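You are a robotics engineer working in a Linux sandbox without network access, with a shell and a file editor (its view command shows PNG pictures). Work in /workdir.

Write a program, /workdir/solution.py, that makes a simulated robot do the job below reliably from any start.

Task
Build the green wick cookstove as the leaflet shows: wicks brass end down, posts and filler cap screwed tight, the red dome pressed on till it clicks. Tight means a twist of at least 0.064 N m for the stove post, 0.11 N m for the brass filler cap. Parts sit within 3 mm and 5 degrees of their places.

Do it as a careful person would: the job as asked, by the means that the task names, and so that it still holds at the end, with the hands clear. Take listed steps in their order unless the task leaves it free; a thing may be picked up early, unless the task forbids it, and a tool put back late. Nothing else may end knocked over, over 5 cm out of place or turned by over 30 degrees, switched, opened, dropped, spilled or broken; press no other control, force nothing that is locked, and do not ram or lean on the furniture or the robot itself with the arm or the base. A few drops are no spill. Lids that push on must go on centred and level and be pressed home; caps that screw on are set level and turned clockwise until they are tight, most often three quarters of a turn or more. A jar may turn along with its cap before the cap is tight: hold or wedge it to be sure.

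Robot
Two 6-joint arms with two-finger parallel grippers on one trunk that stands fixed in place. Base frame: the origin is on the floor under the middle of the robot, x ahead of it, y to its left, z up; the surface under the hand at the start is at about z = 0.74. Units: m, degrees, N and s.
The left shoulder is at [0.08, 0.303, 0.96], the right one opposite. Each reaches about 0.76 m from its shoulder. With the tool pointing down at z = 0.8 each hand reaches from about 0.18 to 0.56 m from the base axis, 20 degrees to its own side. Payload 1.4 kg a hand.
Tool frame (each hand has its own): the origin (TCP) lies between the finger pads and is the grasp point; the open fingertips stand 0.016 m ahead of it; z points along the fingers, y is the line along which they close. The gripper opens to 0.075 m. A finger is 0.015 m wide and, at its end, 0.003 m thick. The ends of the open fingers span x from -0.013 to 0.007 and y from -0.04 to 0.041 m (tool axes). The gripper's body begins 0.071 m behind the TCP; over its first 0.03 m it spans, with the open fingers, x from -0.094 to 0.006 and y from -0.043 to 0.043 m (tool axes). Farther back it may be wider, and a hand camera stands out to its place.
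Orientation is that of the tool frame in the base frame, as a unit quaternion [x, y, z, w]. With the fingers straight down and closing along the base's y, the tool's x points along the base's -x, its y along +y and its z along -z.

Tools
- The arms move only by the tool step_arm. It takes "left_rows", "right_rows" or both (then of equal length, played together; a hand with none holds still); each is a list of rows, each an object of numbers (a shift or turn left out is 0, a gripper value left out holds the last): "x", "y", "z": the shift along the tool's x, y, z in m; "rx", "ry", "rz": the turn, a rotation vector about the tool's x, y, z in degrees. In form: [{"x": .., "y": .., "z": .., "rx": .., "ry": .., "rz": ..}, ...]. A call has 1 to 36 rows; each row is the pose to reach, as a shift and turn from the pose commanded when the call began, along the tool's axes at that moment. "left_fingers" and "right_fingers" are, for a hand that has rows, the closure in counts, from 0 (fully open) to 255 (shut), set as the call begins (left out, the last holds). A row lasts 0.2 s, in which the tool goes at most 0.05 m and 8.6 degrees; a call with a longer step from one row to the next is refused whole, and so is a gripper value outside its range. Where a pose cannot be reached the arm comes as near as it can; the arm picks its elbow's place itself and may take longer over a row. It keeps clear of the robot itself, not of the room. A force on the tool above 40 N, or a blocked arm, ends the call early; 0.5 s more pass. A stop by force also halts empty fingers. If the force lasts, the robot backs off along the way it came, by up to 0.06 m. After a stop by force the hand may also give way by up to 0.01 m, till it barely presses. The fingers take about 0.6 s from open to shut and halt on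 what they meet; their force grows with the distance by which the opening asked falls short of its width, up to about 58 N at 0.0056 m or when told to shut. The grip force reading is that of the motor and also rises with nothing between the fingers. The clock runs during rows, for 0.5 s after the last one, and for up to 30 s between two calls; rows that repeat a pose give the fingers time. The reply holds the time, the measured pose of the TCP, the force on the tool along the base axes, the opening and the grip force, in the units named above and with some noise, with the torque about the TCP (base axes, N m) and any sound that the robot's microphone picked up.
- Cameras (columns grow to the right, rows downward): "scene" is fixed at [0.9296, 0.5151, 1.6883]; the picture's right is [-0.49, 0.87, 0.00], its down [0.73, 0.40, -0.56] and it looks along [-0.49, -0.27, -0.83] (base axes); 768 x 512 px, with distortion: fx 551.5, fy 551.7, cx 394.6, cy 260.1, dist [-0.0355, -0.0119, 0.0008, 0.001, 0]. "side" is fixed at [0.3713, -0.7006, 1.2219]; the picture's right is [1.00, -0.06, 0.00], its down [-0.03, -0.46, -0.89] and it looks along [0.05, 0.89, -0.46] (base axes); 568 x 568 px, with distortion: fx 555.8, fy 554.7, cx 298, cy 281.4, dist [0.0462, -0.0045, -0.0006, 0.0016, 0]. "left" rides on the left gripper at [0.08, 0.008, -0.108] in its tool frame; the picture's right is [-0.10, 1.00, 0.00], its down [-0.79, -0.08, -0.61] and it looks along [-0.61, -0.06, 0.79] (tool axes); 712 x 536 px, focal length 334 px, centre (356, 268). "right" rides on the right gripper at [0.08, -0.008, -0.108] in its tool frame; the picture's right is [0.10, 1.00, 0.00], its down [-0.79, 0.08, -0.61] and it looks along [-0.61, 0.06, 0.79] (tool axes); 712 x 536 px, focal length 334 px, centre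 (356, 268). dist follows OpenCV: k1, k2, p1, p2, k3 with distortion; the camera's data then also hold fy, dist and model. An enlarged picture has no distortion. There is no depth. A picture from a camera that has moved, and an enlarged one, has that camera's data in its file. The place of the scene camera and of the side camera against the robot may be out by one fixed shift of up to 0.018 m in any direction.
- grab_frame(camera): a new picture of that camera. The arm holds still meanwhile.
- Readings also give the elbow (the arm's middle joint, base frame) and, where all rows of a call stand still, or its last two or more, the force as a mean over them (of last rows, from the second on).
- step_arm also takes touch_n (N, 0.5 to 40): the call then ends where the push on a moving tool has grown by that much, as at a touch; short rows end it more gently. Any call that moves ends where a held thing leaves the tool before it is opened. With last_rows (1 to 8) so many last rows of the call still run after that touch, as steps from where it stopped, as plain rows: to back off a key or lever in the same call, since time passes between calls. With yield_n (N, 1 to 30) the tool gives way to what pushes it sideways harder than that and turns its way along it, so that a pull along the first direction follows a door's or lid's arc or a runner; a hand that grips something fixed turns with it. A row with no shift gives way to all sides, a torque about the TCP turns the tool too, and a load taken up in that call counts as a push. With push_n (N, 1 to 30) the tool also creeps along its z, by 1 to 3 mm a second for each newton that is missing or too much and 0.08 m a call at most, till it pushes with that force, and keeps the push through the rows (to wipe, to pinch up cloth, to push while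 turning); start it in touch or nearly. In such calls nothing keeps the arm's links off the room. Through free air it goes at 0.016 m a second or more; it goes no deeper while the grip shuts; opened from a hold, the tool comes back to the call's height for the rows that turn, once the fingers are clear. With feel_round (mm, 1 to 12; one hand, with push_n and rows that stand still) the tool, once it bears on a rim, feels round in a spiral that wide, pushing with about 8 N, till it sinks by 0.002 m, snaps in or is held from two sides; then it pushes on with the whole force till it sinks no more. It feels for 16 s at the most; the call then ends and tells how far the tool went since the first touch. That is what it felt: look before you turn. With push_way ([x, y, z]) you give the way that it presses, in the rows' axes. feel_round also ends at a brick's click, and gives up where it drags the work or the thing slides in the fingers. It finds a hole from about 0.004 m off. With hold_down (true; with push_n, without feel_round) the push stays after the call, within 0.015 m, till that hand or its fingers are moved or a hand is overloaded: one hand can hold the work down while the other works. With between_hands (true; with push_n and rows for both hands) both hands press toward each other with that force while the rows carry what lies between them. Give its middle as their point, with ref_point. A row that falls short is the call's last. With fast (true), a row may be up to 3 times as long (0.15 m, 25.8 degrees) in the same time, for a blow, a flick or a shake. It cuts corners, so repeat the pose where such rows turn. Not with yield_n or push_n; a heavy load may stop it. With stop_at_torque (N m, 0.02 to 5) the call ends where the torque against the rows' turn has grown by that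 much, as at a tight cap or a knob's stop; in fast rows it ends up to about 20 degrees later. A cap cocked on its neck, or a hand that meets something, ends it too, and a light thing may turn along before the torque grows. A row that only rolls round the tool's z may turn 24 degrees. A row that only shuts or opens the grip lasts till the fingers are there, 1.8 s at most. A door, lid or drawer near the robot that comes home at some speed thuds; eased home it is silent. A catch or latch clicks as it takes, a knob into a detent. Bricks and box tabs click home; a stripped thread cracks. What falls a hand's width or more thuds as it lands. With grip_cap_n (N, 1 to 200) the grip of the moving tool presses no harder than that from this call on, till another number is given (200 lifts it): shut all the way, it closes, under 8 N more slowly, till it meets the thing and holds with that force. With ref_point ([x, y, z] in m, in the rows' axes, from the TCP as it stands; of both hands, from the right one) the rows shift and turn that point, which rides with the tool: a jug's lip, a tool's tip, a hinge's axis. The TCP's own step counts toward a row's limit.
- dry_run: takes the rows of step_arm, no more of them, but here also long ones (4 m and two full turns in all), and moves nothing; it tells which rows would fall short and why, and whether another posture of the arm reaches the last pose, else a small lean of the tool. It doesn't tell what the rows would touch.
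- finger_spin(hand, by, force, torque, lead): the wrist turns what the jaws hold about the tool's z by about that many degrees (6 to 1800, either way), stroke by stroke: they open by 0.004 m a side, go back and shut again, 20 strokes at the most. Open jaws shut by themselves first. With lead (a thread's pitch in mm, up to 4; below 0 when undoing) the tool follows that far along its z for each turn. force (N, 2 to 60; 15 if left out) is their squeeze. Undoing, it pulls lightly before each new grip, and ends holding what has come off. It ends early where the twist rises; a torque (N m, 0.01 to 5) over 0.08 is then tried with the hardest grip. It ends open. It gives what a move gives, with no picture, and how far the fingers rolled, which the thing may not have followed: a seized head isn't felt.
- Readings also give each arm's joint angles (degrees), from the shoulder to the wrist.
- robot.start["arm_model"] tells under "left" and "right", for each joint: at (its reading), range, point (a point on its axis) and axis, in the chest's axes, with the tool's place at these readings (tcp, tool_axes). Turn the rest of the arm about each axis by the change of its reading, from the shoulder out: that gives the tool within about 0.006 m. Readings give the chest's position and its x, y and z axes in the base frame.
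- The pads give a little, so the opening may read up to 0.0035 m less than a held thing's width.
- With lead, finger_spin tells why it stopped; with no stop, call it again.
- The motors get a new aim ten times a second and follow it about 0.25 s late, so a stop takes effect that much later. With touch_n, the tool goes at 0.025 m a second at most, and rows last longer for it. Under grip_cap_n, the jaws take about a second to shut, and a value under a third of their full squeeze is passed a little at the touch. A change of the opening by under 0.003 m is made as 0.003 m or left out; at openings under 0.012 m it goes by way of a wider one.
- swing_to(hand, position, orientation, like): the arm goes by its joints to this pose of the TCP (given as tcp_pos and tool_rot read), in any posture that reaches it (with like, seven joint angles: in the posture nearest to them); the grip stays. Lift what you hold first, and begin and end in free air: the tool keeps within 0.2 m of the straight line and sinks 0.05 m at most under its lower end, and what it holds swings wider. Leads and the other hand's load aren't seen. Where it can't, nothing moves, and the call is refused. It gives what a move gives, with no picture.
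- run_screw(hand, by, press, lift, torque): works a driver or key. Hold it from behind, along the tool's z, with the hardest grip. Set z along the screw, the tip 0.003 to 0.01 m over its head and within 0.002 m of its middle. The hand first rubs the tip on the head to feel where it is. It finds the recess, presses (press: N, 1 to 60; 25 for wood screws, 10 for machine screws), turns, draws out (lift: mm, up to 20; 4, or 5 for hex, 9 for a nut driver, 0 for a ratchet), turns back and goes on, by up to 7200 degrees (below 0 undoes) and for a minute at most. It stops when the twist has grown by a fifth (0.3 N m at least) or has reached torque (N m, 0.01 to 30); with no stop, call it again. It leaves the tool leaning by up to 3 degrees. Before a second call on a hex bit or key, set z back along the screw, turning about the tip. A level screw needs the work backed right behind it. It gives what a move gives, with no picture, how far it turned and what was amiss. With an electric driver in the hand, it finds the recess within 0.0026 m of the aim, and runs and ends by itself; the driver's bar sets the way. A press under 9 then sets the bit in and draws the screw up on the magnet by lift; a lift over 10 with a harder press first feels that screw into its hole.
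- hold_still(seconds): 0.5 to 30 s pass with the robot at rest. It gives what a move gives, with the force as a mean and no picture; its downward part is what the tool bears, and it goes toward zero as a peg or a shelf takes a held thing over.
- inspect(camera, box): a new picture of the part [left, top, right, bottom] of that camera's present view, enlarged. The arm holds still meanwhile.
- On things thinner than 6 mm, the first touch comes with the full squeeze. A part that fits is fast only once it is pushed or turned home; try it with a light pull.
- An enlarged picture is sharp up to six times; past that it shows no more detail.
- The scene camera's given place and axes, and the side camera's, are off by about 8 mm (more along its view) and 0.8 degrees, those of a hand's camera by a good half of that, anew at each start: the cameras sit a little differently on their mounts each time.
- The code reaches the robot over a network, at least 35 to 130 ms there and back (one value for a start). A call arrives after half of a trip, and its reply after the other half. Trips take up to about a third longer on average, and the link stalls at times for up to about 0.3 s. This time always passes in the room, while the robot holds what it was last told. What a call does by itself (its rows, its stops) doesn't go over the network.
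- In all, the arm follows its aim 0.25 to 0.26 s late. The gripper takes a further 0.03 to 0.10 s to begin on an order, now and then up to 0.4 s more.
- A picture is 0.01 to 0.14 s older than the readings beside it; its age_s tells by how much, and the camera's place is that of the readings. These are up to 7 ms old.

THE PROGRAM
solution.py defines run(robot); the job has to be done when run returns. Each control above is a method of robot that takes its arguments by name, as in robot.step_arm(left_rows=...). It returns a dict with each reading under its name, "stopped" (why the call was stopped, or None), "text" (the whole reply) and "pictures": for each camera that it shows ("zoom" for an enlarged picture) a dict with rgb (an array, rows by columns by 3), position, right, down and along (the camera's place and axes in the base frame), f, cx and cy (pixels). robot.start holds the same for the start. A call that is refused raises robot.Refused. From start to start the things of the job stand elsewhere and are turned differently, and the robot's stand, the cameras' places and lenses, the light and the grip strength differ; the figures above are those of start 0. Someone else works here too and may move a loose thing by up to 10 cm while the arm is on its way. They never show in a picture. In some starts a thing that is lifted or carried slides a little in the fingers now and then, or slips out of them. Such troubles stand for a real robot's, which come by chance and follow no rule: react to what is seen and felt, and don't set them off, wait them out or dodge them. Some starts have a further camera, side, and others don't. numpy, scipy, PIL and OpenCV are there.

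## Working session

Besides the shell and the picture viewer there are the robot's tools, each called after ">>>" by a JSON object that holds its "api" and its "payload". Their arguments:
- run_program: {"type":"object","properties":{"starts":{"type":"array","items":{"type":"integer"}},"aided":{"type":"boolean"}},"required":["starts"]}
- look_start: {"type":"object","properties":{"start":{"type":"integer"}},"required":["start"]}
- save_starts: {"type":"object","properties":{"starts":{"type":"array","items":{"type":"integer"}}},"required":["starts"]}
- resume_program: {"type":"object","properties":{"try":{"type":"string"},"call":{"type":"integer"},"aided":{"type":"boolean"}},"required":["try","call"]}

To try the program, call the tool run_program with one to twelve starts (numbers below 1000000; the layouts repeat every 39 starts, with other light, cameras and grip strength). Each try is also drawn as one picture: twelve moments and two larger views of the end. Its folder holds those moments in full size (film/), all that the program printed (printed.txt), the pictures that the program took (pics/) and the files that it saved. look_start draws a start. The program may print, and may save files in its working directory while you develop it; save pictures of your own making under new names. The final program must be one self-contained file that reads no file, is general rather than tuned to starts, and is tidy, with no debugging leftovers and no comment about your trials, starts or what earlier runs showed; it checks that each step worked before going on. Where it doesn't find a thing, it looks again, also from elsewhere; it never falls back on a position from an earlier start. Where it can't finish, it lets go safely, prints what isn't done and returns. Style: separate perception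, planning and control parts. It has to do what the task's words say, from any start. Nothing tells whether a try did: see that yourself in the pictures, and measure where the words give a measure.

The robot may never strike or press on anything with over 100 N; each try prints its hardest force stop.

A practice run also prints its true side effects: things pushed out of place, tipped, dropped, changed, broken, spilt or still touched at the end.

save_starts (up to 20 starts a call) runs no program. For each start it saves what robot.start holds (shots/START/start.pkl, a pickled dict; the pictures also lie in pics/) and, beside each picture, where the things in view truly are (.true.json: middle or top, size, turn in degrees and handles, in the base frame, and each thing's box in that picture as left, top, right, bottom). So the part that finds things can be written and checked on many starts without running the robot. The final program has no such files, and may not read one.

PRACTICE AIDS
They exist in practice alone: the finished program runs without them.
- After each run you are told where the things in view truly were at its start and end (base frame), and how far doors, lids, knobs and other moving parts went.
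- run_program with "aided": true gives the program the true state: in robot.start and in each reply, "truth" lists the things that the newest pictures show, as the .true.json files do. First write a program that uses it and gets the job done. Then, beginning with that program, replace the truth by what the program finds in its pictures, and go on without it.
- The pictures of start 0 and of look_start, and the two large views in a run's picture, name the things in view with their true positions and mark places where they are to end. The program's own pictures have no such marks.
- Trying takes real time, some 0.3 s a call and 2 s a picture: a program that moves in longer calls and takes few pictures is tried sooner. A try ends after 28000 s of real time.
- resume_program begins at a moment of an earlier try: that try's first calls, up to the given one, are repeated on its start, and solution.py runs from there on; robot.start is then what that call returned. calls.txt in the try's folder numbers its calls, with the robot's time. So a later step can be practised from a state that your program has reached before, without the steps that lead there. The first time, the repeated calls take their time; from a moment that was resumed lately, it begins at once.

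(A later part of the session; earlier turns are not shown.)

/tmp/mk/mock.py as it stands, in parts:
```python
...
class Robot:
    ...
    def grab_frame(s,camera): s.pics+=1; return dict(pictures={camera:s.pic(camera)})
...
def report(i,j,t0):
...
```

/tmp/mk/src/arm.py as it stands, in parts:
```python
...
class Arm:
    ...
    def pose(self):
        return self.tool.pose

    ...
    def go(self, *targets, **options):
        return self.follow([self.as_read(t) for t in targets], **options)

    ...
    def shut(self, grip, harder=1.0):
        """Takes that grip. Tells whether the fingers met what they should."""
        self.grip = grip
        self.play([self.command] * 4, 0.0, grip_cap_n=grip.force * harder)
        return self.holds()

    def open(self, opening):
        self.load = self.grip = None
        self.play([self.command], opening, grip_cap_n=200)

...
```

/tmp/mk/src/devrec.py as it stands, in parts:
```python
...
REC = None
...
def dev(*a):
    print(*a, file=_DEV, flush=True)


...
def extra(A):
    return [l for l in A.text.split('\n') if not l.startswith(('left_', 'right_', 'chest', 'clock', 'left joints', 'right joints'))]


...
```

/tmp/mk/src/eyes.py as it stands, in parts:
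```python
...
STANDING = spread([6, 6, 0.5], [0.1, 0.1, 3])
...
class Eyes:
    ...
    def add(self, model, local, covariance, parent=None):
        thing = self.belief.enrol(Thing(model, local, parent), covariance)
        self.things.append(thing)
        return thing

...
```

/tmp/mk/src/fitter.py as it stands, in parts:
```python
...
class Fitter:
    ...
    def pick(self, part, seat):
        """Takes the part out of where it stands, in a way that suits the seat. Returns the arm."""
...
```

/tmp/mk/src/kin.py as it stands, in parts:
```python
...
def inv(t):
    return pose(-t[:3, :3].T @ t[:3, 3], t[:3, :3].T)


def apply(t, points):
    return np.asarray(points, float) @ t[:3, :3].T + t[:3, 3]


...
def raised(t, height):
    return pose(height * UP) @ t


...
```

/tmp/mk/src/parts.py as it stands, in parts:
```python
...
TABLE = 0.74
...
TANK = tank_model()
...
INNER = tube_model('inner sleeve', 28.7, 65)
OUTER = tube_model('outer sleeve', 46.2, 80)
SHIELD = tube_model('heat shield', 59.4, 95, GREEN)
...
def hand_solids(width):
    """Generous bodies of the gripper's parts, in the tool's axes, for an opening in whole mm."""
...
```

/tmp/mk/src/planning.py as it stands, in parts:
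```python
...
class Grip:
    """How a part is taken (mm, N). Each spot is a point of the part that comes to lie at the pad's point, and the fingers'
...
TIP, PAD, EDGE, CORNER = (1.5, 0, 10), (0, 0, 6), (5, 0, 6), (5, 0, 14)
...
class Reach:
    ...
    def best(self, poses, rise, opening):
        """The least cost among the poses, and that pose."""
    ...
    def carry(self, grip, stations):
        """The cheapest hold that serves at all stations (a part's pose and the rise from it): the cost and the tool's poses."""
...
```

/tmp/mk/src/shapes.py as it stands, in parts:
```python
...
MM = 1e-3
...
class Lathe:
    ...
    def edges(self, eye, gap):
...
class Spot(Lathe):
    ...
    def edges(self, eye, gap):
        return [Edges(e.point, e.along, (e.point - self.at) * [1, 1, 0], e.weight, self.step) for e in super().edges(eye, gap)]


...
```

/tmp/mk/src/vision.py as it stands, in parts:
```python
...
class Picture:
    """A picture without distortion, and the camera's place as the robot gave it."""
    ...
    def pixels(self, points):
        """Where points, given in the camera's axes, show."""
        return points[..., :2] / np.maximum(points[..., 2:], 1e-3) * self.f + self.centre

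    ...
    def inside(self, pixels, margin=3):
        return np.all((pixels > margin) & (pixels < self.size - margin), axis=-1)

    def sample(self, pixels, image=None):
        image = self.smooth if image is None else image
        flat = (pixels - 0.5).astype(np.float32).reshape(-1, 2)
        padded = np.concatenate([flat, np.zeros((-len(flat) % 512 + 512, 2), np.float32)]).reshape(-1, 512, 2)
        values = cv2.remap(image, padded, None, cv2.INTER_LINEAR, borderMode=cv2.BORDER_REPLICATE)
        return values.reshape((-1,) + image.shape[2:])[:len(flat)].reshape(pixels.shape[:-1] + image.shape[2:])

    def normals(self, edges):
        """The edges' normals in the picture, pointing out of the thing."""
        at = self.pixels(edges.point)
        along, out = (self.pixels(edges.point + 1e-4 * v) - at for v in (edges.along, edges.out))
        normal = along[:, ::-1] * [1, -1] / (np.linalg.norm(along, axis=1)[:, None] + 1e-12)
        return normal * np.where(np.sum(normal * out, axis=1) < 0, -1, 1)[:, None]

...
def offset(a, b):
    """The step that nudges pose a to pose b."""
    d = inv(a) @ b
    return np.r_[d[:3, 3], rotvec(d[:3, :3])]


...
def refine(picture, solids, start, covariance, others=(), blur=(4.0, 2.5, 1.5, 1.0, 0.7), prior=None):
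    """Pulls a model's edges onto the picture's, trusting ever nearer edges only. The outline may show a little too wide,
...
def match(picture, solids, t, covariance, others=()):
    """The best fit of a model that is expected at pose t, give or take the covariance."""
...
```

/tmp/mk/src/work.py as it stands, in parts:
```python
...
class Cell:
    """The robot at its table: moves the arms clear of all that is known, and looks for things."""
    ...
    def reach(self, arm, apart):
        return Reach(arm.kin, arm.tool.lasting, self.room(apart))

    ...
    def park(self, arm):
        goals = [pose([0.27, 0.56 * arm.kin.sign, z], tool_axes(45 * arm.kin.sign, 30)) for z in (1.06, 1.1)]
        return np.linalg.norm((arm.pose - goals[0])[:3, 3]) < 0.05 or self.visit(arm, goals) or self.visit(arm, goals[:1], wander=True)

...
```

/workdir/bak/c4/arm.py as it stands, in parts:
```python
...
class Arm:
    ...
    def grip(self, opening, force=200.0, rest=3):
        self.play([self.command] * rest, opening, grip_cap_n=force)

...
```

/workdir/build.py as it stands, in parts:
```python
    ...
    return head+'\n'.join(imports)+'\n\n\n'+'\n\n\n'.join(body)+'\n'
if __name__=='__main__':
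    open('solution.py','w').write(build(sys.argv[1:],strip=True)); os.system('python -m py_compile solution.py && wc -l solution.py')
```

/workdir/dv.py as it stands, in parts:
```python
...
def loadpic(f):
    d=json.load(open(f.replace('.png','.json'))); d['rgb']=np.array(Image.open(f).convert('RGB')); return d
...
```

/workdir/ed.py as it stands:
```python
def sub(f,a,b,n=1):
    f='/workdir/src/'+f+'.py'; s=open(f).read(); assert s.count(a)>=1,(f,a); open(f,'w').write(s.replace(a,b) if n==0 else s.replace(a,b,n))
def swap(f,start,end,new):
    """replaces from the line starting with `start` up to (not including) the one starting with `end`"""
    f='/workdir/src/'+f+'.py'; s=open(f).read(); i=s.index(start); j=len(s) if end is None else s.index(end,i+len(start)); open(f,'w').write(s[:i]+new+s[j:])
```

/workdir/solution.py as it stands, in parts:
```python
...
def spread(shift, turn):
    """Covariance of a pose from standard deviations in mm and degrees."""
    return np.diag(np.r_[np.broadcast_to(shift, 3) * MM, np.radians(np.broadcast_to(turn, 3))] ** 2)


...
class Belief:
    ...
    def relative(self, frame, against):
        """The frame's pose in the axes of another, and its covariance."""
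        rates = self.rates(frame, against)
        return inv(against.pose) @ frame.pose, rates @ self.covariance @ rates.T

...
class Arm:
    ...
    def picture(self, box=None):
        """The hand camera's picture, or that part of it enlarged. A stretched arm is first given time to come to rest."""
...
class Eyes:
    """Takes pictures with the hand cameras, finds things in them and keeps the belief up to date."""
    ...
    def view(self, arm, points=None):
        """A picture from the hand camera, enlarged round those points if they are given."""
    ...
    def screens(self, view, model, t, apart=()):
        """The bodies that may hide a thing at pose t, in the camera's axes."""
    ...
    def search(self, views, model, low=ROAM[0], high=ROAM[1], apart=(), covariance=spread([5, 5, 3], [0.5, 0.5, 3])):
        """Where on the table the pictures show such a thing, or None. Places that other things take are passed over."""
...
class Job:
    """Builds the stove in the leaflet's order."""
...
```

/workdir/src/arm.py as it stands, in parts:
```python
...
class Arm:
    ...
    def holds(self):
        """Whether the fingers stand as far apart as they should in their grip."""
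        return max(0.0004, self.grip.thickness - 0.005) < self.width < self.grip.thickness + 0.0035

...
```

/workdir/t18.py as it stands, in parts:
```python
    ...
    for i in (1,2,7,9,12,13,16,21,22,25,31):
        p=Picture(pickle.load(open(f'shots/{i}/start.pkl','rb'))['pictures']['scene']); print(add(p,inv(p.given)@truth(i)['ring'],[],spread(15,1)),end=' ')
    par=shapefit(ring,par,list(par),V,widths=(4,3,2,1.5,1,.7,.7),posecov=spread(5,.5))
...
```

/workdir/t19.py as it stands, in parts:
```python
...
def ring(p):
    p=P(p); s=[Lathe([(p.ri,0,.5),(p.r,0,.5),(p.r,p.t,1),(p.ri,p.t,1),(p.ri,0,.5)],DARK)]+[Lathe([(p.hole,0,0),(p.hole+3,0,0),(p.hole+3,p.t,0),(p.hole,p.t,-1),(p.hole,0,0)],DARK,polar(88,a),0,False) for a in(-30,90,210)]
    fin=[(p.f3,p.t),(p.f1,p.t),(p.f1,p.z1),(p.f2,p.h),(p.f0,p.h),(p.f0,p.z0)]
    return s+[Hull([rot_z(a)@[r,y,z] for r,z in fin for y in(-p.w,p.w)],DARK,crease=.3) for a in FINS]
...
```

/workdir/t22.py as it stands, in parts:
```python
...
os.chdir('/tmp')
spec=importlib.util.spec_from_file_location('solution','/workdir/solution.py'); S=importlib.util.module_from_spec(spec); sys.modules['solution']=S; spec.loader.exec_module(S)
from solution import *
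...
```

```bash
cd /workdir && cat src/vision.py src/finding.py
```

```text
from shapes import *
import cv2
from scipy.linalg import block_diag

GOOD_FIT = 0.5


class Picture:
    """A picture without distortion, and the camera's place as the robot gave it."""

    def __init__(self, data):
        rgb = np.asarray(data['rgb'])
        self.f, self.centre = data['f'], np.array([data['cx'], data['cy']], float)
        if 'dist' in data:
            k = np.array([[self.f, 0, data['cx'] - 0.5], [0, data.get('fy', self.f), data['cy'] - 0.5], [0, 0, 1]])
            square = k.copy()
            square[1, 1] = self.f
            rgb = cv2.undistort(rgb, k, np.array(data['dist'], float), None, square)
        self.rgb = rgb
        self.size = np.array(rgb.shape[1::-1])
        self.smooth = cv2.GaussianBlur(rgb.astype(np.float32), (0, 0), 0.6)
        u, _, v = np.linalg.svd(np.array([data['right'], data['down'], data['along']]).T)
        self.given = pose(data['position'], u @ v)

    def pixels(self, points):
        """Where points, given in the camera's axes, show."""
        return points[..., :2] / np.maximum(points[..., 2:], 1e-3) * self.f + self.centre

    def rays(self, pixels):
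        xy = (np.asarray(pixels, float) - self.centre) / self.f
        return np.concatenate([xy, np.ones(xy.shape[:-1] + (1,))], axis=-1)

    def inside(self, pixels, margin=3):
        return np.all((pixels > margin) & (pixels < self.size - margin), axis=-1)

    def sample(self, pixels, image=None):
        image = self.smooth if image is None else image
        flat = (pixels - 0.5).astype(np.float32).reshape(-1, 2)
        padded = np.concatenate([flat, np.zeros((-len(flat) % 512 + 512, 2), np.float32)]).reshape(-1, 512, 2)
        values = cv2.remap(image, padded, None, cv2.INTER_LINEAR, borderMode=cv2.BORDER_REPLICATE)
        return values.reshape((-1,) + image.shape[2:])[:len(flat)].reshape(pixels.shape[:-1] + image.shape[2:])

    def normals(self, edges):
        """The edges' normals in the picture, pointing out of the thing."""
        at = self.pixels(edges.point)
        along, out = (self.pixels(edges.point + 1e-4 * v) - at for v in (edges.along, edges.out))
        normal = along[:, ::-1] * [1, -1] / (np.linalg.norm(along, axis=1)[:, None] + 1e-12)
        return normal * np.where(np.sum(normal * out, axis=1) < 0, -1, 1)[:, None]

    def contrast(self, edges, reach):
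        """How strongly the picture steps at each whole pixel along each edge's normal."""
        at, normal = self.pixels(edges.point), self.normals(edges)
        spots = at[:, None] + np.arange(-reach - 2, reach + 3)[None, :, None] * normal[:, None]
        along = (normal[:, ::-1] * [1, -1])[:, None]
        colour = sum(self.sample(spots + k * along) for k in (-1.2, 0, 1.2)) / 3
        inward = (colour[:, :-2] - colour[:, 2:]) / 2
        grey = inward.mean(axis=2, keepdims=True)
        size = np.sqrt(np.sum(grey ** 2 + 4 * (inward - grey) ** 2, axis=2) / 3)
        wrong_way = np.sum(inward * edges.step[:, None], axis=2) < 0
        return np.where(wrong_way, 4 * size / (size + 12), size) * self.inside(spots[:, 1:-1], 2)


def visible_edges(picture, solids, t, others=(), gap=6.0):
    """The edges of a thing at pose t (camera's axes) that nothing hides, in the camera's axes."""
    eye = inv(t)[:3, 3]
    edges = Edges.join(e for s in solids for e in s.edges(eye, gap * np.linalg.norm(eye) / picture.f)).moved(t)
    edges = edges[(edges.point[:, 2] > 0.02) & picture.inside(picture.pixels(edges.point))]
    return edges[~hidden_by([(solids, t)] + list(others), np.zeros(3), edges.point)]


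def nudge(t, step):
    """The pose shifted and turned along its own axes."""
    return t @ pose(step[:3], rot(step[3:]))


def offset(a, b):
    """The step that nudges pose a to pose b."""
    d = inv(a) @ b
    return np.r_[d[:3, 3], rotvec(d[:3, :3])]


def spread(shift, turn):
    """Covariance of a pose from standard deviations in mm and degrees."""
    return np.diag(np.r_[np.broadcast_to(shift, 3) * MM, np.radians(np.broadcast_to(turn, 3))] ** 2)


def carry(t):
    """Matrix that turns a step of the frame t into the same step of the frame that t is given in."""
    r, (x, y, z) = t[:3, :3], t[:3, 3]
    return np.block([[r, np.array([[0, -z, y], [z, 0, -x], [-y, x, 0]]) @ r], [np.zeros((3, 3)), r]])


def edge_rates(picture, edges, normal, t):
    """How many pixels each edge point moves along its normal for each unit of a step of the pose t."""
    p = edges.point
    push = np.c_[normal, -np.sum(normal * p[:, :2], axis=1) / p[:, 2]] * (picture.f / p[:, 2:])
    return np.c_[push @ t[:3, :3], np.cross(p - t[:3, 3], push) @ t[:3, :3]]


def edge_candidates(picture, edges, reach, count=4):
    """The offsets of the strongest steps along each normal, and how much each is to be believed."""
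    c = picture.contrast(edges, reach)
    before, mid, after = c[:, :-2], c[:, 1:-1], c[:, 2:]
    peak = np.where((mid >= before) & (mid > after) & (mid > 1.5), mid, 0)
    best = np.argsort(-peak, axis=1)[:, :count]
    place = np.arange(-reach, reach + 1) + 0.5 * (before - after) / np.minimum(before - 2 * mid + after, -1e-6)
    strength = np.take_along_axis(peak, best, 1)
    return np.where(strength > 0, np.take_along_axis(place, best, 1), 0), strength ** 2 / (strength ** 2 + 5.0 ** 2)


class Fit:
    """A thing's pose in the camera's axes, what the picture alone tells of it, and how well the edges agree (0 to 1)."""

    def __init__(self, t, information=np.zeros((6, 6)), pull=np.zeros(6), score=0.0, count=0):
        self.pose, self.information, self.pull, self.score, self.count = t, information, pull, score, count
        self.good = score > GOOD_FIT


def refine(picture, solids, start, covariance, others=(), blur=(4.0, 2.5, 1.5, 1.0, 0.7), prior=None):
    """Pulls a model's edges onto the picture's, trusting ever nearer edges only. The outline may show a little too wide,
    and more so at the top than at the foot or the other way round."""
    t, prior = start, start if prior is None else prior
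    facet = 0.15 * MM * picture.f / np.linalg.norm(start[:3, 3])
    belief = block_diag(np.linalg.inv(covariance), (0.2 + facet / 3) ** -2, 0.25 ** -2)
    for width in np.hypot(blur, 0.6 * facet):
        edges = visible_edges(picture, solids, t, others)
        if len(edges) < 8:
            return Fit(start)
        place, trust = edge_candidates(picture, edges, int(np.ceil(2.5 * width)) + 1)
        height = edges.point @ t[:3, 2]
        rates = np.c_[edge_rates(picture, edges, picture.normals(edges), t), np.ones(len(edges)), (height - height.mean()) / (height.std() + 0.01)]
        share = edges.weight / (0.8 * width) ** 2 * min(1.0, 120.0 / len(edges))
        step, away = np.zeros(8), np.r_[offset(prior, t), 0, 0]
        for _ in range(6):
            miss = place - (rates @ step)[:, None]
            near = trust * np.exp(-0.5 * (miss / width) ** 2)
            weight = near / (near.sum(axis=1, keepdims=True) + 0.15) * share[:, None]
            normal = rates.T @ (rates * weight.sum(axis=1)[:, None])
            step = np.linalg.solve(normal + belief, rates.T @ np.sum(weight * place, axis=1) - belief @ away)
        t = nudge(t, step[:6])
    score = np.average((trust * np.exp(-0.5 * miss ** 2 / (1.2 ** 2 + facet ** 2))).max(axis=1), weights=edges.weight)
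    information = normal[:6, :6] - normal[:6, 6:] @ np.linalg.solve((normal + belief)[6:, 6:], normal[6:, :6])
    return Fit(t, information, (belief @ (away + step))[:6], score, len(edges))


def step_size(picture, spots, normal, step, stride, image=None):
    """How clearly (0 to 1) the picture steps across these spots."""
    inward = picture.sample(spots - stride * normal, image) - picture.sample(spots + stride * normal, image)
    grey = inward.mean(axis=-1, keepdims=True)
    size = np.sqrt(np.sum(grey ** 2 + 4 * (inward - grey) ** 2, axis=-1) / 3)
    size *= np.where(np.sum(inward * step, axis=-1) < 0, 0.2, 1.0) * picture.inside(spots)
    return size / (size + 15)


def slide(picture, edges, t, reach, keep=2):
    """The poses, swung about the camera by up to reach pixels, at which the model's edges lie best on the picture's."""
    edges = edges[::len(edges) // 250 + 1]
    stride = max(1.5, reach / 24)
    grid = np.arange(-reach, reach + 0.1, stride)
    shifts = np.stack(np.meshgrid(grid, grid), axis=-1)
    at = picture.pixels(edges.point)
    soft = cv2.GaussianBlur(picture.smooth, (0, 0), 0.7 * stride)
    total = (step_size(picture, at + shifts[:, :, None], picture.normals(edges), edges.step, stride, soft) @ edges.weight).astype(np.float32)
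    peaks = np.argwhere(total == cv2.dilate(total, np.ones((5, 5))))
    peaks = peaks[np.argsort(-total[tuple(peaks.T)])[:keep]]
    middle = at.mean(axis=0)
    return [pose(axes=rot(np.cross(unit(picture.rays(middle)), unit(picture.rays(middle + shifts[tuple(p)]))))) @ t for p in peaks]


def match(picture, solids, t, covariance, others=()):
    """The best fit of a model that is expected at pose t, give or take the covariance."""
    edges = visible_edges(picture, solids, t, others)
    if len(edges) < 8:
        return Fit(t)
    rates = edge_rates(picture, edges, picture.normals(edges), t)
    doubt = np.percentile(np.sqrt(np.sum(rates @ covariance * rates, axis=1)), 80)
    starts = [t] + (slide(picture, edges, t, min(3 * doubt + 3, 140)) if doubt > 1.5 else [])
    widest = np.clip(doubt / 2, 2.5, 9.0)
    blur = np.geomspace(widest, 0.7, int(np.log(widest / 0.7) / 0.42) + 1)
    surprise = lambda fit: offset(t, fit.pose) @ np.linalg.solve(covariance, offset(t, fit.pose))
    return max((refine(picture, solids, start, 2 * covariance, others, blur, t) for start in starts), key=lambda fit: fit.score - 0.004 * surprise(fit))


def best_turns(picture, details, t, turns, others=()):
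    """The turns of a thing about its axis, best first, by how well its details lie on the picture's edges."""
    def clarity(turn):
        edges = visible_edges(picture, details, t @ pose(axes=rot_z(turn)), others, gap=3.0)
        return np.sum(edges.weight * (step_size(picture, picture.pixels(edges.point), picture.normals(edges), edges.step, 1.8) - 0.3))
    return sorted(turns, key=clarity, reverse=True)
from belief import *
from parts import *

CELL = 2 * MM


def ramp(value, low, high):
    return np.clip((value - low) / (high - low), 0, 1)


def circle(radius, count=48):
    """Points round a circle (mm), each with the direction of its normal (degrees)."""
    return [(*polar(radius, a), a) for a in np.arange(count) * 360 / count]


def rectangle(length, width):
    return ([(x, side * width / 2, 90) for x in np.linspace(-0.45, 0.45, 14) * length for side in (-1, 1)]
            + [(side * length / 2, y, 0) for y in np.linspace(-0.4, 0.4, 8) * width for side in (-1, 1)])


# Colours go by brightness, redness and blueness against the table's, all as logarithms.
COLOURS = {'green': lambda l, r, b: ramp(-r, 0.2, 0.4),
           'red': lambda l, r, b: ramp(r, 0.35, 0.6) * ramp(b, -0.1, 0.05),
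           'brass': lambda l, r, b: ramp(-b, 0.1, 0.4) * ramp(r, -0.25, -0.1),
           'wood': lambda l, r, b: ramp(r, 0.07, 0.17) * ramp(-b, -0.1, 0.0),
           'black': lambda l, r, b: ramp(b - l, 0.3, 0.8) * ramp(r, -0.4, -0.25),
           'steel': lambda l, r, b: ramp(b, 0.03, 0.15) * ramp(r, -0.35, -0.22) * ramp(l, -0.8, -0.5),
           'dull': lambda l, r, b: ramp(-l, 0.0, 0.35) * ramp(r, -0.3, -0.15) * ramp(-b, -0.25, -0.15),
           'table': lambda l, r, b: ramp(-np.hypot(r, b), -0.16, -0.08) * ramp(-abs(l), -0.7, -0.4)}


class Mark:
    """What gives a thing away from above: a level outline at some height (mm), its colour inside and the table round it."""

    def __init__(self, height, outline, colour, inside, around, turns=(0,)):
        self.height, self.colour, self.turns = height * MM, colour, turns
        self.outline, self.inside, self.around = (np.array(points, float) for points in (outline, inside, around))


MARKS = {TANK: Mark(52, circle(111), 'green', circle(100), circle(135)),
         SHIELD: Mark(95, circle(59.4), 'green', circle(55), circle(72)),
         OUTER: Mark(80, circle(46.2), 'dull', circle(41), circle(58)),
         INNER: Mark(65, circle(28.7), 'dull', circle(24), circle(40)),
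         SPREADER: Mark(9.5, circle(31), 'steel', circle(23), circle(40)),
         CAP: Mark(13, circle(14.1, 24), 'brass', circle(10, 12), circle(26, 24)),
         DOME: Mark(13, circle(10.5, 24), 'red', circle(5, 8), circle(24, 24)),
         RING: Mark(3, circle(105) + circle(68, 32), 'black', circle(75) + circle(97), circle(118) + circle(40)),
         WICK_BLOCK: Mark(35.8, rectangle(150, 84), 'wood', rectangle(134, 68), rectangle(180, 114), range(0, 180, 4)),
         POST_BLOCK: Mark(35, rectangle(150, 62), 'wood', rectangle(134, 46), rectangle(180, 92), range(0, 180, 4))}


class View:
    """A picture with the camera's pose in the base frame and the bodies, in the camera's axes, that ride in front of it."""

    def __init__(self, picture, camera, screens=(), frame=None):
        self.picture, self.camera, self.screens, self.frame = picture, camera, list(screens), frame
        self.mask = np.ones(picture.rgb.shape[:2], np.float32)
        for solids, t in self.screens:
            for corners in (apply(t, s.corners) for s in solids):
                cv2.fillConvexPoly(self.mask, cv2.convexHull(np.clip(picture.pixels(corners), -3e4, 3e4).astype(np.int32)), 0.0)

    def look_down(self, xs, ys, height):
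        """The picture laid onto a level plane, and where it shows that plane."""
        x, y = np.meshgrid(xs, ys)
        points = apply(inv(self.camera), np.stack([x, y, np.full_like(x, TABLE + height)], axis=-1))
        pixels = self.picture.pixels(points)
        seen = self.picture.inside(pixels) * (points[..., 2] > 0.03) * self.picture.sample(pixels, self.mask)
        return self.picture.sample(pixels), seen.astype(np.float32)

    @cached_property
    def table_colour(self):
        image, seen = self.look_down(np.arange(0.3, 0.85, 0.005), np.arange(-0.45, 0.7, 0.005), 0)
        logs = np.log(image[seen > 0.5] + 8)
        hue = np.c_[logs[:, 0] - logs[:, 1], logs[:, 2] - logs[:, 1]]
        weight = (hue[:, 0] > -0.05) * (hue[:, 0] < 0.35) * (hue[:, 1] < -0.12) * ramp(logs[:, 1], 4.0, 4.5) + 1e-6
        middle = np.array([0.12, -0.3])
        for width in (0.15, 0.08, 0.05, 0.04):
            near = weight * np.exp(-0.5 * np.sum((hue - middle) ** 2, axis=1) / width ** 2) + 1e-12
            middle = near @ hue / near.sum()
        return near @ logs / near.sum()

    def colour(self, name, rgb):
        logs = np.log(rgb + 8) - self.table_colour
        return COLOURS[name](logs.mean(axis=-1), logs[..., 0] - logs[..., 1], logs[..., 2] - logs[..., 1]).astype(np.float32)


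def propose(view, mark, low, high, keep=5):
    """The likeliest places (likeness, pose) of a thing standing on the table between the corners low and high."""
    pad = int(np.abs(mark.around[:, :2]).max() * 1.45 * MM / CELL)
    xs, ys = (np.arange(a - pad * CELL, b + pad * CELL, CELL) for a, b in zip(low, high))
    image, seen = view.look_down(xs, ys, mark.height)
    logs = np.log(image + 12)
    slope_x, slope_y = (cv2.Sobel(logs, cv2.CV_32F, *order, scale=1 / 8) for order in ((1, 0), (0, 1)))
    steps = []
    for a in np.radians(np.arange(0, 180, 15)):
        across, along = (np.linalg.norm(u * slope_x + v * slope_y, axis=2) for u, v in ((np.cos(a), np.sin(a)), (-np.sin(a), np.cos(a))))
        size = np.maximum(across - along, 0).astype(np.float32)
        steps.append(cv2.dilate(size / (size + 0.06) * seen, np.ones((3, 3))) + 0.25 * (1 - seen))
    inside, around = (view.colour(name, image) * seen + 0.3 * (1 - seen) for name in (mark.colour, 'table'))

    def gather(points, turn, layer):
        cells = np.round(points[:, :2] @ rot_z(turn)[:2, :2].T * MM / CELL).astype(int) + pad
        return sum(layer(normal + turn)[j:j + len(ys) - 2 * pad, i:i + len(xs) - 2 * pad] for (i, j), normal in zip(cells, points[:, 2])) / len(points)

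    best, best_turn = 0, 0
    for turn in mark.turns:
        likeness = (gather(mark.outline, turn, lambda a: steps[round(a / 15) % 12]) * (0.15 + gather(mark.inside, turn, lambda a: inside))
                    * (0.15 + np.minimum(gather(mark.around, turn, lambda a: around), 0.55)))
        best, best_turn = np.maximum(best, likeness), np.where(likeness > best, turn, best_turn)
    peaks = np.argwhere(best == cv2.dilate(best, np.ones((13, 13))))
    peaks = peaks[np.argsort(-best[tuple(peaks.T)])[:keep]]
    return [(best[j, i], pose([xs[i + pad], ys[j + pad], TABLE], rot_z(best_turn[j, i]))) for j, i in peaks]
```

```bash
cd /workdir && python show.py runs/029_start4 587 589
```

```text
587 runs/029_start4/pics/632_zoom.png [('tank', 0.68), ('post', 0.43)]
589 runs/029_start4/pics/634_zoom.png [('post', 0.46)]
```

View /workdir/v/m.png

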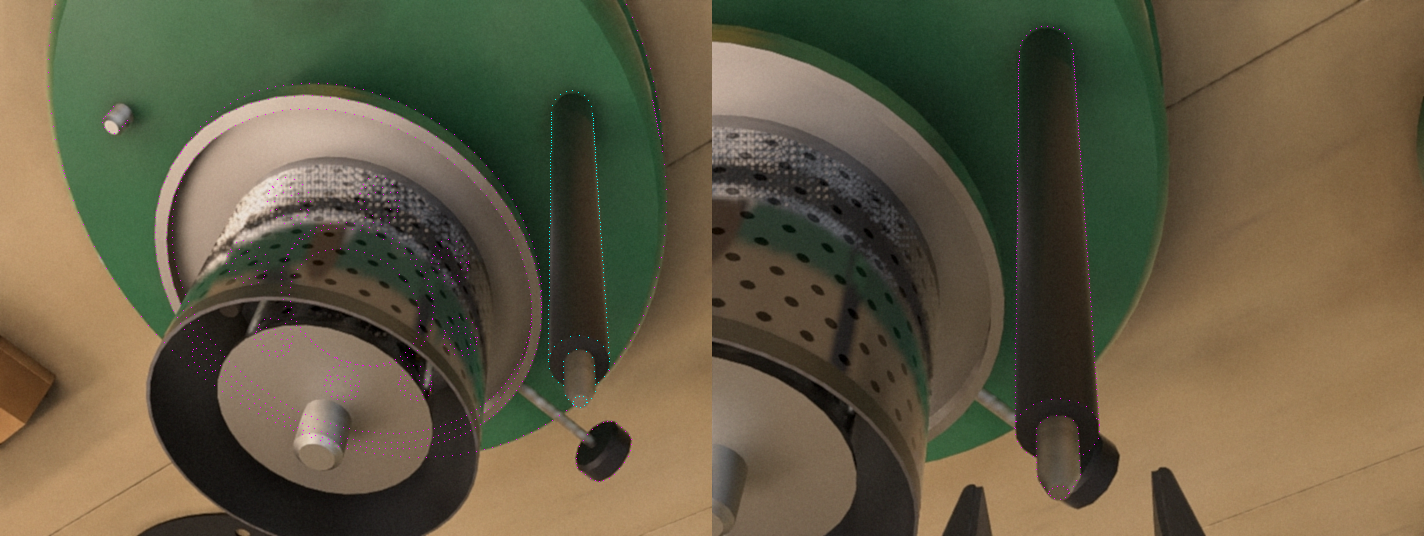

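```bash
cd /workdir
cat > t40.py <<'EOF'
import re,glob,numpy as np,collections
S=collections.defaultdict(list)
for f in glob.glob('runs/02[789]*/dev.txt'):
    for l in open(f):
        k=re.match(r'\[(\d+).*\] obs (.*) f(\d+) score ([\d.-]+) n(\d+)',l)
        if k and int(k[5])>25: S[k[2]].append(float(k[4]))
for k,v in S.items(): print('%-15s'%k,len(v),np.round(np.percentile(v,[0,1,5,25,50,90]),2))
EOF
python t40.py; grep -n "dome" runs/029_start3/dev.txt | grep "0\.32\|0\.42" | cut -c1-150; cat dv.py | head -40; sed -n 1,60p src/shapes.py
```

```text
tank            460 [0.3  0.57 0.62 0.69 0.74 0.82]
flame spreader  34 [0.52 0.53 0.56 0.64 0.68 0.75]
inner sleeve    34 [0.03 0.18 0.5  0.65 0.72 0.84]
red dome        51 [0.32 0.37 0.57 0.8  0.84 0.88]
filler cap      86 [0.62 0.64 0.66 0.74 0.78 0.88]
wick block      16 [0.72 0.72 0.73 0.76 0.79 0.84]
wick            144 [0.61 0.62 0.66 0.73 0.79 0.86]
outer sleeve    18 [0.67 0.67 0.69 0.71 0.73 0.81]
post block      12 [0.55 0.56 0.59 0.64 0.74 0.8 ]
post            243 [0.43 0.49 0.59 0.76 0.85 0.97]
heat shield     113 [0.6  0.6  0.62 0.69 0.74 0.84]
pot ring        41 [0.05 0.25 0.59 0.66 0.73 0.81]
37:[51 38 204] obs red dome f1672 score 0.47 n18 [-1.83  1.58 -1.21 -0.18 -0.32  0.04]
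107:[139 53 417] obs red dome f1137 score 0.32 n38 [ 0.23 -0.78  1.35  0.62 -0.06  0.01]
108:[139 53 417] obs red dome f1672 score 0.42 n97 [ 0.21  0.17 -0.03 -0.18 -0.82  0.03]
import sys; sys.path.insert(0,'/workdir/src')
import json,glob,pickle,cv2,numpy as np
from PIL import Image
from kin import *
np.set_printoptions(precision=4,suppress=True,linewidth=200)
def loadpic(f):
    d=json.load(open(f.replace('.png','.json'))); d['rgb']=np.array(Image.open(f).convert('RGB')); return d
def campose(d):
    A=np.array([d['right'],d['down'],d['along']]).T; u,_,v=np.linalg.svd(A); return pose(d['position'],u@v)
def proj(d,T,P):
    c=apply(inv(T),P); return c[...,:2]/c[...,2:]*d['f']+[d['cx'],d['cy']]
def holes(rgb):
    g=rgb.astype(np.float32); v=g.max(2)
    brass=((g[...,0]-g[...,2])>0.5*g[...,0])&(g[...,0]>70)
    n,lab,st,ce=cv2.connectedComponentsWithStats((v<50).astype(np.uint8))
    out=[]
    for i in range(1,n):
        if 15<st[i,4]<3000:
            m=(lab==i).astype(np.uint8); ring=cv2.dilate(m,np.ones((5,5)))>cv2.dilate(m,np.ones((3,3)))
            if brass[ring].mean()>0.4: out.append((*ce[i],st[i,4]))
    return np.array(out)
def views(run):
    """(tag, side, q, picture) of each full hand picture of a survey"""
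    log=pickle.load(open(run+'/log.pkl','rb')); out=[]
    files={}
    for f in glob.glob(run+'/pics/*.json'):
        d=json.load(open(f)); files[(tuple(d['position']),tuple(d['along']),d['f'],d['cx'],d['age_s'])]=f.replace('.json','.png')
    tag=None
    for name,kw,r,p in log:
        if name=='note':
            if kw=='view': tag=r
            continue
        if 'left_tcp_pos' in r: last=r
        for c,d in p.items():
            f=files.get((tuple(d['position']),tuple(d['along']),d['f'],d['cx'],d['age_s']))
            out.append(dict(tag=tag,cam=kw.get('camera'),kind=c,r=last,file=f,d=d))
    return out
from vision import *
def draw(pic,items,scale=1,rgb=None):
    im=cv2.resize(pic.rgb if rgb is None else rgb,None,fx=scale,fy=scale,interpolation=cv2.INTER_CUBIC)
from kin import *
from scipy.spatial import ConvexHull
from copy import copy

MM = 1e-3

# How the colour (r, g, b) steps when going from outside a thing's outline into it.
ANY, DARK, GREEN, WHITE, BRASS, RED = ((0, 0, 0), (-1, -1, -1), (-1, 1, 0), (0, 0, 1), (1, 0.3, -1.3), (1, -1, 0))


class Edges:
    """Points on edges, with the edge's direction, the way out of the thing, a weight and a colour step."""
    FIELDS = ('point', 'along', 'out', 'weight', 'step')

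    def __init__(self, point, along, out, weight, step):
        n = len(point)
        self.point = np.reshape(point, (n, 3))
        self.along, self.out, self.step = (np.broadcast_to(np.asarray(v, float), (n, 3)) for v in (along, out, step))
        self.weight = np.broadcast_to(np.asarray(weight, float), (n,))

    def __getitem__(self, keep):
        return Edges(*(getattr(self, f)[keep] for f in self.FIELDS))

    def __len__(self):
        return len(self.point)

    def moved(self, t):
        r = t[:3, :3].T
        return Edges(apply(t, self.point), self.along @ r, self.out @ r, self.weight, self.step)

    @classmethod
    def join(cls, many):
        many = list(many) or [Edges(np.zeros((0, 3)), UP, UP, 0, ANY)]
        return cls(*(np.concatenate([getattr(e, f) for e in many]) for f in cls.FIELDS))


def line_edges(a, b, out, weight, step, gap):
    n = int(np.linalg.norm(b - a) / gap)
    share = ((np.arange(n) + 0.5) / max(n, 1))[:, None]
    return Edges(a + share * (b - a), unit(b - a), out, weight, step)


class Lathe:
    """A solid turned about an upright axis. The profile holds (radius, height, weight of that edge) in mm and
    runs with the solid on its left. A weight below 0 counts only where the edge is part of the outline."""

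    def __init__(self, profile, step=ANY, at=(0, 0), sides=1.0, solid=True):
        profile = np.array(profile, float)
        self.rz, self.weight = profile[:, :2] * MM, profile[:, 2]
        self.at, self.step, self.sides, self.solid = np.array([at[0], at[1], 0.0]) * MM, np.array(step, float), sides, solid
        run = np.diff(self.rz, axis=0)
        self.normal = np.c_[run[:, 1], -run[:, 0]] / np.linalg.norm(run, axis=1)[:, None]
        self.level = np.sum(self.normal * self.rz[:-1], axis=1)

    def shifted(self, shift):
        other = copy(self)
        other.at = self.at + np.asarray(shift) * MM
        return other

    def edges(self, eye, gap):
```

```bash
cd /workdir && ls runs/029_start4 | grep -v ck_ | head; cat > replay.py <<'EOF'
# replay.py RUN : replays a logged run with its own program (RUN/solution.py) and dumps all Eyes.fit inputs to RUN/fits.pkl
import sys,os,glob,json,pickle,re,numpy as np
from PIL import Image
def load(run,src=None):
    run=os.path.abspath(run); os.makedirs('/tmp/rp',exist_ok=True); os.chdir('/tmp/rp')
    S=type(sys)('sol'); sys.modules['sol']=S
    exec(compile(open(src or run+'/solution.py').read(),src or run+'/solution.py','exec'),S.__dict__)
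    log=[l for l in pickle.load(open(run+'/log.pkl','rb')) if l[0]!='note']; files={}
    for f in glob.glob(run+'/pics/*.json'):
        d=json.load(open(f)); files[(tuple(d['position']),tuple(d['along']),d['f'],d['cx'],d['age_s'])]=f.replace('.json','.png')
    class R:
        Refused=KeyboardInterrupt; n=0; last={}
        start=pickle.load(open('/workdir/shots/%s/start.pkl'%re.search(r'start(\d+)',run)[1],'rb')) if not os.path.exists(run+'/start.pkl') else pickle.load(open(run+'/start.pkl','rb'))
        def __getattr__(s,name):
            def call(**kw):
                nm,k,r,p=log[s.n]; s.n+=1; assert nm==name,(s.n,nm,name)
                P={}
                for c,d in p.items():
                    f=files[(tuple(d['position']),tuple(d['along']),d['f'],d['cx'],d['age_s'])]
                    P[c]=dict(d,rgb=np.array(Image.open(f).convert('RGB'))); s.last[id(P[c]['rgb'])]=f
                return dict(r,pictures=P)
            return call
    return S,R()
if __name__=='__main__':
    run=os.path.abspath(sys.argv[1]); S,r=load(run); S.debug=lambda *a:None; D=[]
    models={id(m.solids):m.name for m in vars(S).values() if isinstance(m,S.Model)}; hs=S.hand_solids
    def hand(w): s=hs(w); models[id(s)]=w; return s
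    S.hand_solids=hand; fit0=S.Eyes.fit
    def fit(e,view,thing,more=0.0):
        t,c=e.belief.relative(thing,view.frame); f=fit0(e,view,thing,more)
        D.append(dict(n=r.n,file=r.last[id(view.picture.rgb)],name=thing.model.name,t=t,cov=c+more+S.spread(.3,.1),held=isinstance(thing.parent,S.Tool),
             others=[(models[id(s)],p) for s,p in e.screens(view,thing.model,thing.pose,[thing])],fit=f.pose,score=f.score,count=f.count))
        return f
    S.Eyes.fit=fit
    try: S.Job(r).run()
    except Exception as e: print('ended',repr(e)[:100])
    print(r.n,len(D)); pickle.dump(D,open(run+'/fits.pkl','wb'))
EOF
for r in 3 4; do [ -f runs/029_start$r/solution.py ] || cp solution.py runs/029_start$r/; (OMP_NUM_THREADS=1 python replay.py runs/029_start$r &) ; done; sleep 170; ls runs/029*/fits.pkl
```

```text
calls.txt
dev.txt
film
film.png
log.pkl
pics
printed.txt
solution.py
ended KeyError(<sol.Model object at 0x7fb1dc701490>)
593 319
1031 498
runs/029_start3/fits.pkl
runs/029_start4/fits.pkl
```

```bash
cd /workdir && cat > t41.py <<'EOF'
from dv import *
from parts import *
import parts,vision,collections
M={m.name:m for m in vars(parts).values() if isinstance(m,Model)}
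def data(pats,every=1,pick=lambda d:True):
    return [d for p in pats for f in sorted(glob.glob(f'runs/{p}*/fits.pkl')) for k,d in enumerate(pickle.load(open(f,'rb'))) if d['count']>25 and (k%every==0 or d['score']<.6) and pick(d)]
def redo(d,shift=0):
    p=Picture(loadpic(d['file'])); o=[(M[n].solids if isinstance(n,str) else hand_solids(n),t) for n,t in d['others']]
    return match(p,M[d['name']].solids,pose(shift*np.array([.8,-.6,0]))@d['t'],d['cov'],o)
def variant(cone,lift):
    def contrast(self, edges, reach):
        at, normal = self.pixels(edges.point), self.normals(edges)
        spots = at[:, None] + np.arange(-reach - 2, reach + 3)[None, :, None] * normal[:, None]
        along = (normal[:, ::-1] * [1, -1])[:, None]
        colour = sum(self.sample(spots + k * along) for k in (-1.2, 0, 1.2)) / 3
        inward = (colour[:, :-2] - colour[:, 2:]) / 2
        if lift: inward=inward*(100/(colour[:,1:-1].mean(axis=2,keepdims=True)+15))**lift
        grey = inward.mean(axis=2, keepdims=True)
        vec = 2*inward - grey
        size = np.sqrt(np.mean(vec ** 2, axis=2))
        st=edges.step/np.maximum(np.linalg.norm(edges.step,axis=1,keepdims=True),1e-9)
        wrong_way = np.sum(inward * st[:, None], axis=2) < -cone*size*3**.5
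        return np.where(wrong_way, 4 * size / (size + 12), size) * self.inside(spots[:, 1:-1], 2)
    Picture.contrast=contrast
if __name__=='__main__':
  D=data(['029'],6)
  for v in eval(sys.argv[1]):
    variant(*v); P=collections.defaultdict(list); N=collections.defaultdict(list); E=[]
    for d in D:
        if d['score']<.1: continue
        f=redo(d); P[d['name']].append(f.score); E.append(np.linalg.norm(offset(d['fit'],f.pose)[:3])*1e3)
        g=redo(d,.03)
        if g.count>25 and np.linalg.norm((g.pose-f.pose)[:3,3])>.008: N[d['name']].append(g.score)
    print(v,'moved',np.percentile(E,[50,90,100]))
    for k in P: print('  %-15s'%k,len(P[k]),np.round(np.percentile(P[k],[0,10,50]),2),np.round(np.percentile(N[k] or [0],[50,90,100]),2))
EOF
export OMP_NUM_THREADS=1; (python t41.py "[(0,0),(0.5,0)]" > /tmp/a.txt &); time python t41.py "[(0.5,0.5)]"; sleep 100; cat /tmp/a.txt
```

```text
(0.5, 0.5) moved [0.0915 0.5464 7.6182]
  tank            71 [0.54 0.58 0.69] [0.09 0.15 0.66]
  red dome        7 [0.34 0.41 0.54] [0.12 0.18 0.19]
  filler cap      10 [0.69 0.72 0.8 ] [0.11 0.18 0.19]
  wick            28 [0.63 0.67 0.79] [0.11 0.29 0.51]
  inner sleeve    10 [0.49 0.5  0.57] [0.07 0.21 0.33]
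  outer sleeve    5 [0.47 0.57 0.75] [0.16 0.24 0.25]
  post block      2 [0.55 0.56 0.56] [0.19 0.19 0.19]
  post            26 [0.49 0.55 0.75] [0.06 0.12 0.37]
  heat shield     2 [0.72 0.72 0.75] [0.08 0.1  0.11]
  pot ring        1 [0.88 0.88 0.88] [0.1 0.1 0.1]
  flame spreader  12 [0.53 0.53 0.54] [0.09 0.18 0.49]
(0, 0) moved [0.     0.     0.0003]
  tank            71 [0.52 0.56 0.67] [0.08 0.14 0.64]
  red dome        7 [0.32 0.38 0.53] [0.05 0.07 0.07]
  filler cap      10 [0.62 0.66 0.78] [0.03 0.07 0.07]
  wick            28 [0.63 0.66 0.77] [0.11 0.2  0.44]
  inner sleeve    10 [0.51 0.52 0.57] [0.06 0.21 0.33]
  outer sleeve    5 [0.45 0.55 0.73] [0.18 0.36 0.41]
  post block      2 [0.54 0.54 0.55] [0. 0. 0.]
  post            26 [0.43 0.5  0.7 ] [0.05 0.14 0.32]
  heat shield     2 [0.66 0.67 0.7 ] [0.03 0.05 0.05]
  pot ring        1 [0.85 0.85 0.85] [0.1 0.1 0.1]
  flame spreader  12 [0.52 0.53 0.58] [0.1  0.18 0.46]
(0.5, 0) moved [0.0128 0.2374 4.5167]
  tank            71 [0.53 0.57 0.68] [0.09 0.14 0.63]
  red dome        7 [0.34 0.39 0.47] [0.05 0.08 0.08]
  filler cap      10 [0.62 0.66 0.8 ] [0.09 0.14 0.16]
  wick            28 [0.66 0.68 0.8 ] [0.12 0.27 0.47]
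  inner sleeve    10 [0.51 0.52 0.57] [0.06 0.21 0.33]
  outer sleeve    5 [0.45 0.55 0.73] [0.18 0.36 0.41]
  post block      2 [0.54 0.54 0.55] [0. 0. 0.]
  post            26 [0.41 0.5  0.7 ] [0.05 0.11 0.32]
  heat shield     2 [0.68 0.69 0.73] [0.05 0.07 0.07]
  pot ring        1 [0.85 0.85 0.85] [0.1 0.1 0.1]
  flame spreader  12 [0.52 0.53 0.58] [0.1  0.18 0.46]
real	1m13.361s
user	1m11.454s
sys	0m1.249s
```

```bash
cd /workdir && python - <<'EOF'
import pickle,glob
log=[l for l in pickle.load(open('runs/029_start3/log.pkl','rb')) if l[0]!='note']
for i in range(959,964):
    n,k,r,p=log[i]; print(i+1,n,r.get('left_grip_width'),r.get('left_grasp_force'),r.get('left_tcp_pos'),r.get('stopped'),[l for l in r.get('text','').split('\n') if not l.startswith(('left_','right_','chest','clock'))])
# widths and forces while holding thin walls, in all runs
for f in sorted(glob.glob('runs/02[3789]*/log.pkl')):
    log=[l for l in pickle.load(open(f,'rb')) if l[0]=='step_arm']
    for s in('left','right'):
        w=[(round(r[s+'_grip_width']*1e3,1),round(r[s+'_grasp_force'])) for n,k,r,p in log if s+'_rows' in k and r[s+'_grip_width']<.0035]
        if w: print(f,s,[x for i,x in enumerate(w) if i==0 or abs(x[0]-w[i-1][0])>.25][:14])
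EOF
```

```text
960 step_arm 0.0137 0.0 [0.5643, 0.4331, 0.8408] None ["left joints allow a turn about the tool's z of: [120.0, -110.0]"]
961 step_arm 0.0008 53.7 [0.5657, 0.4316, 0.8394] None ["left joints allow a turn about the tool's z of: [120.0, -110.0]"]
962 step_arm 0.0004 54.3 [0.5611, 0.4331, 0.8639] None ["left joints allow a turn about the tool's z of: [120.0, -110.0]"]
963 step_arm 0.0144 0.0 [0.562, 0.4334, 0.8672] None ["left joints allow a turn about the tool's z of: [120.0, -110.0]"]
964 step_arm 0.0144 0.0 [0.5629, 0.4331, 0.9176] None ["left joints allow a turn about the tool's z of: [120.0, -110.0]"]
runs/023_start0/log.pkl left [(2.4, 35)]
runs/027_start0/log.pkl left [(2.4, 35)]
runs/027_start21/log.pkl left [(2.0, 36), (1.2, 35), (0.9, 3), (1.7, 35)]
runs/028_start1/log.pkl left [(2.2, 32), (1.8, 32), (2.2, 31), (1.8, 31)]
runs/029_start3/log.pkl left [(1.9, 54), (0.8, 54), (0.4, 54), (1.9, 54)]
runs/029_start4/log.pkl left [(1.6, 54)]
```

```bash
cd /workdir && ls runs | tr '\n' ' '; echo; python - <<'EOF'
import pickle,glob,re,collections
C=collections.Counter(); H=collections.Counter()
for f in sorted(glob.glob('runs/*/log.pkl')):
    try: log=pickle.load(open(f,'rb'))
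    except Exception as e: continue
    for n,k,r,p in log:
        if n!='note' and r.get('stopped'): C[re.sub(r'[\d.]+','#',r['stopped'])[:110]]+=1
        if n!='note':
            for l in r.get('text','').split('\n'):
                if 'heard' in l: H[(f.split('/')[1],l[:60])]+=1
for k,v in C.items(): print(v,k)
print(list(H.items()))
EOF
```

```text
003_start18 004_start0 005_start0 006_start14 006_start20 007_start0 008_start0 008_start31 009_start0 010_start0 011_start0 012_start0 013_start0 014_start0 015_start0 016_start0 017_start0 018_start0 019_start0 020_start0 021_start0 022_start0 023_start0 024_start1 024_start30 024_start33 024_start36 025_start30 025_start33 026_start30 026_start33 027_start0 027_start21 028_start1 028_start2 029_start3 029_start4 
14 stopped in row # (left hand): the torque grew by the amount asked; the commanded pose is now the measured one
4 stopped in row # (right hand): the torque grew by the amount asked; the commanded pose is now the measured one
4 stopped in row # (right hand): it sank and bears again, or is held from two sides; the commanded pose is now t
2 stopped in row # (left hand): it sank and bears again, or is held from two sides; the commanded pose is now th
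[(('012_start0', 'heard: snap'), 1), (('023_start0', 'heard: snap'), 1), (('029_start3', 'heard: snap'), 1), (('029_start4', 'heard: snap'), 1)]
```

```bash
cd /workdir && python - <<'EOF'
from ed import *
sub('vision','''        inward = (colour[:, :-2] - colour[:, 2:]) / 2
''','''        inward = (colour[:, :-2] - colour[:, 2:]) / 2 * np.sqrt(np.maximum(1, 90 / (colour[:, 1:-1].mean(axis=2, keepdims=True) + 15)))
''')
sub('vision','''        """How strongly the picture steps at each whole pixel along each edge's normal."""''','''        """How strongly the picture steps at each whole pixel along each edge's normal. Steps count for more in the dark."""''')
sub('vision','GOOD_FIT = 0.5','GOOD_FIT, FAIR_FIT = 0.5, 0.35')
sub('vision','''    """The best fit of a model that is expected at pose t, give or take the covariance."""''','''    """The best fit of a model that is expected at pose t, give or take the covariance. Right there a fair fit is good enough."""''')
sub('vision','''    return max((refine(picture, solids, start, 2 * covariance, others, blur, t) for start in starts), key=lambda fit: fit.score - 0.004 * surprise(fit))
''','''    best = max((refine(picture, solids, start, 2 * covariance, others, blur, t) for start in starts), key=lambda fit: fit.score - 0.004 * surprise(fit))
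    best.good |= best.score > FAIR_FIT and surprise(best) < 9
    return best
''')
sub('arm','''        """Whether the fingers stand as far apart as they should in their grip."""
        return max(0.0004, self.grip.thickness - 0.005) < self.width''','''        """Whether the fingers stand as far apart as they should in their grip. On a thin wall they may read as shut."""
        return self.grip.thickness - 0.0042 < self.width''')
EOF
cat > src/exp22.py <<'EOF'
def test(robot):
    cell = Cell(robot)
    left = cell.arms[0]
    cell.park(cell.arms[1])
    cell.surveyed = True
    def where(word):
        return next((t for t in REC.truth if word in t['name']), None)
    T = {m: cell.eyes.add(m, pose([*where(w)['centre'][:2], TABLE]), STANDING) for m, w in ((SHIELD, 'shield'), (OUTER, 'outer'), (TANK, 'tank'), (INNER, 'inner'))}
    for part, word in ((T[SHIELD], 'shield'), (T[OUTER], 'outer')) * 2:
        g = Grip([(0, s * part.model.radius / MM, part.model.height / MM - 14, 0) for s in (1, -1)], 2.5, 50, 58, EDGE)
        cost, poses = cell.reach(left, [part]).carry(g, [(part.pose, 0.12)])
        if cost == np.inf:
            dev('cannot', word); continue
        t = poses[0]
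        left.go(raised(left.pose, max(0, 1.0 - left.pose[2, 3]) + .001), raised(t, 0.12), t, opening=0.05, rest=1)
        left.shut(g)
        def note(tag):
            robot.grab_frame(camera='left'); w = where(word)
            dev(word, tag, 'w%.1f' % (left.width * 1e3), left.stopped, [l for l in extra(left)], w and (apply(inv(left.pose), w['centre']) * 1e3, w['tilt']))
        left.go(raised(t, 0.13), pace=0.02); note('up')
        left.go(pose([-0.12, -0.1, 0.15]) @ t, pose([-0.2, 0.05, 0.15]) @ t, raised(t, 0.13), rest=1); note('back')
        left.go(t, pace=0.02); left.open(0.05); left.go(raised(t, 0.13)); note('off')
        w = where(word)
        if w: part.local = pose([*w['centre'][:2], TABLE])
EOF
python build.py devrec exp0 exp22; grep -n "RING: Grip" src/planning.py
```

```text
2322 solution.py
37:         RING: Grip([(*polar(54, FINS[0]), 15, FINS[0] + way) for way in (0, 180)], 4.6, 22, 58, TIP, (0, 120, 240))}
```

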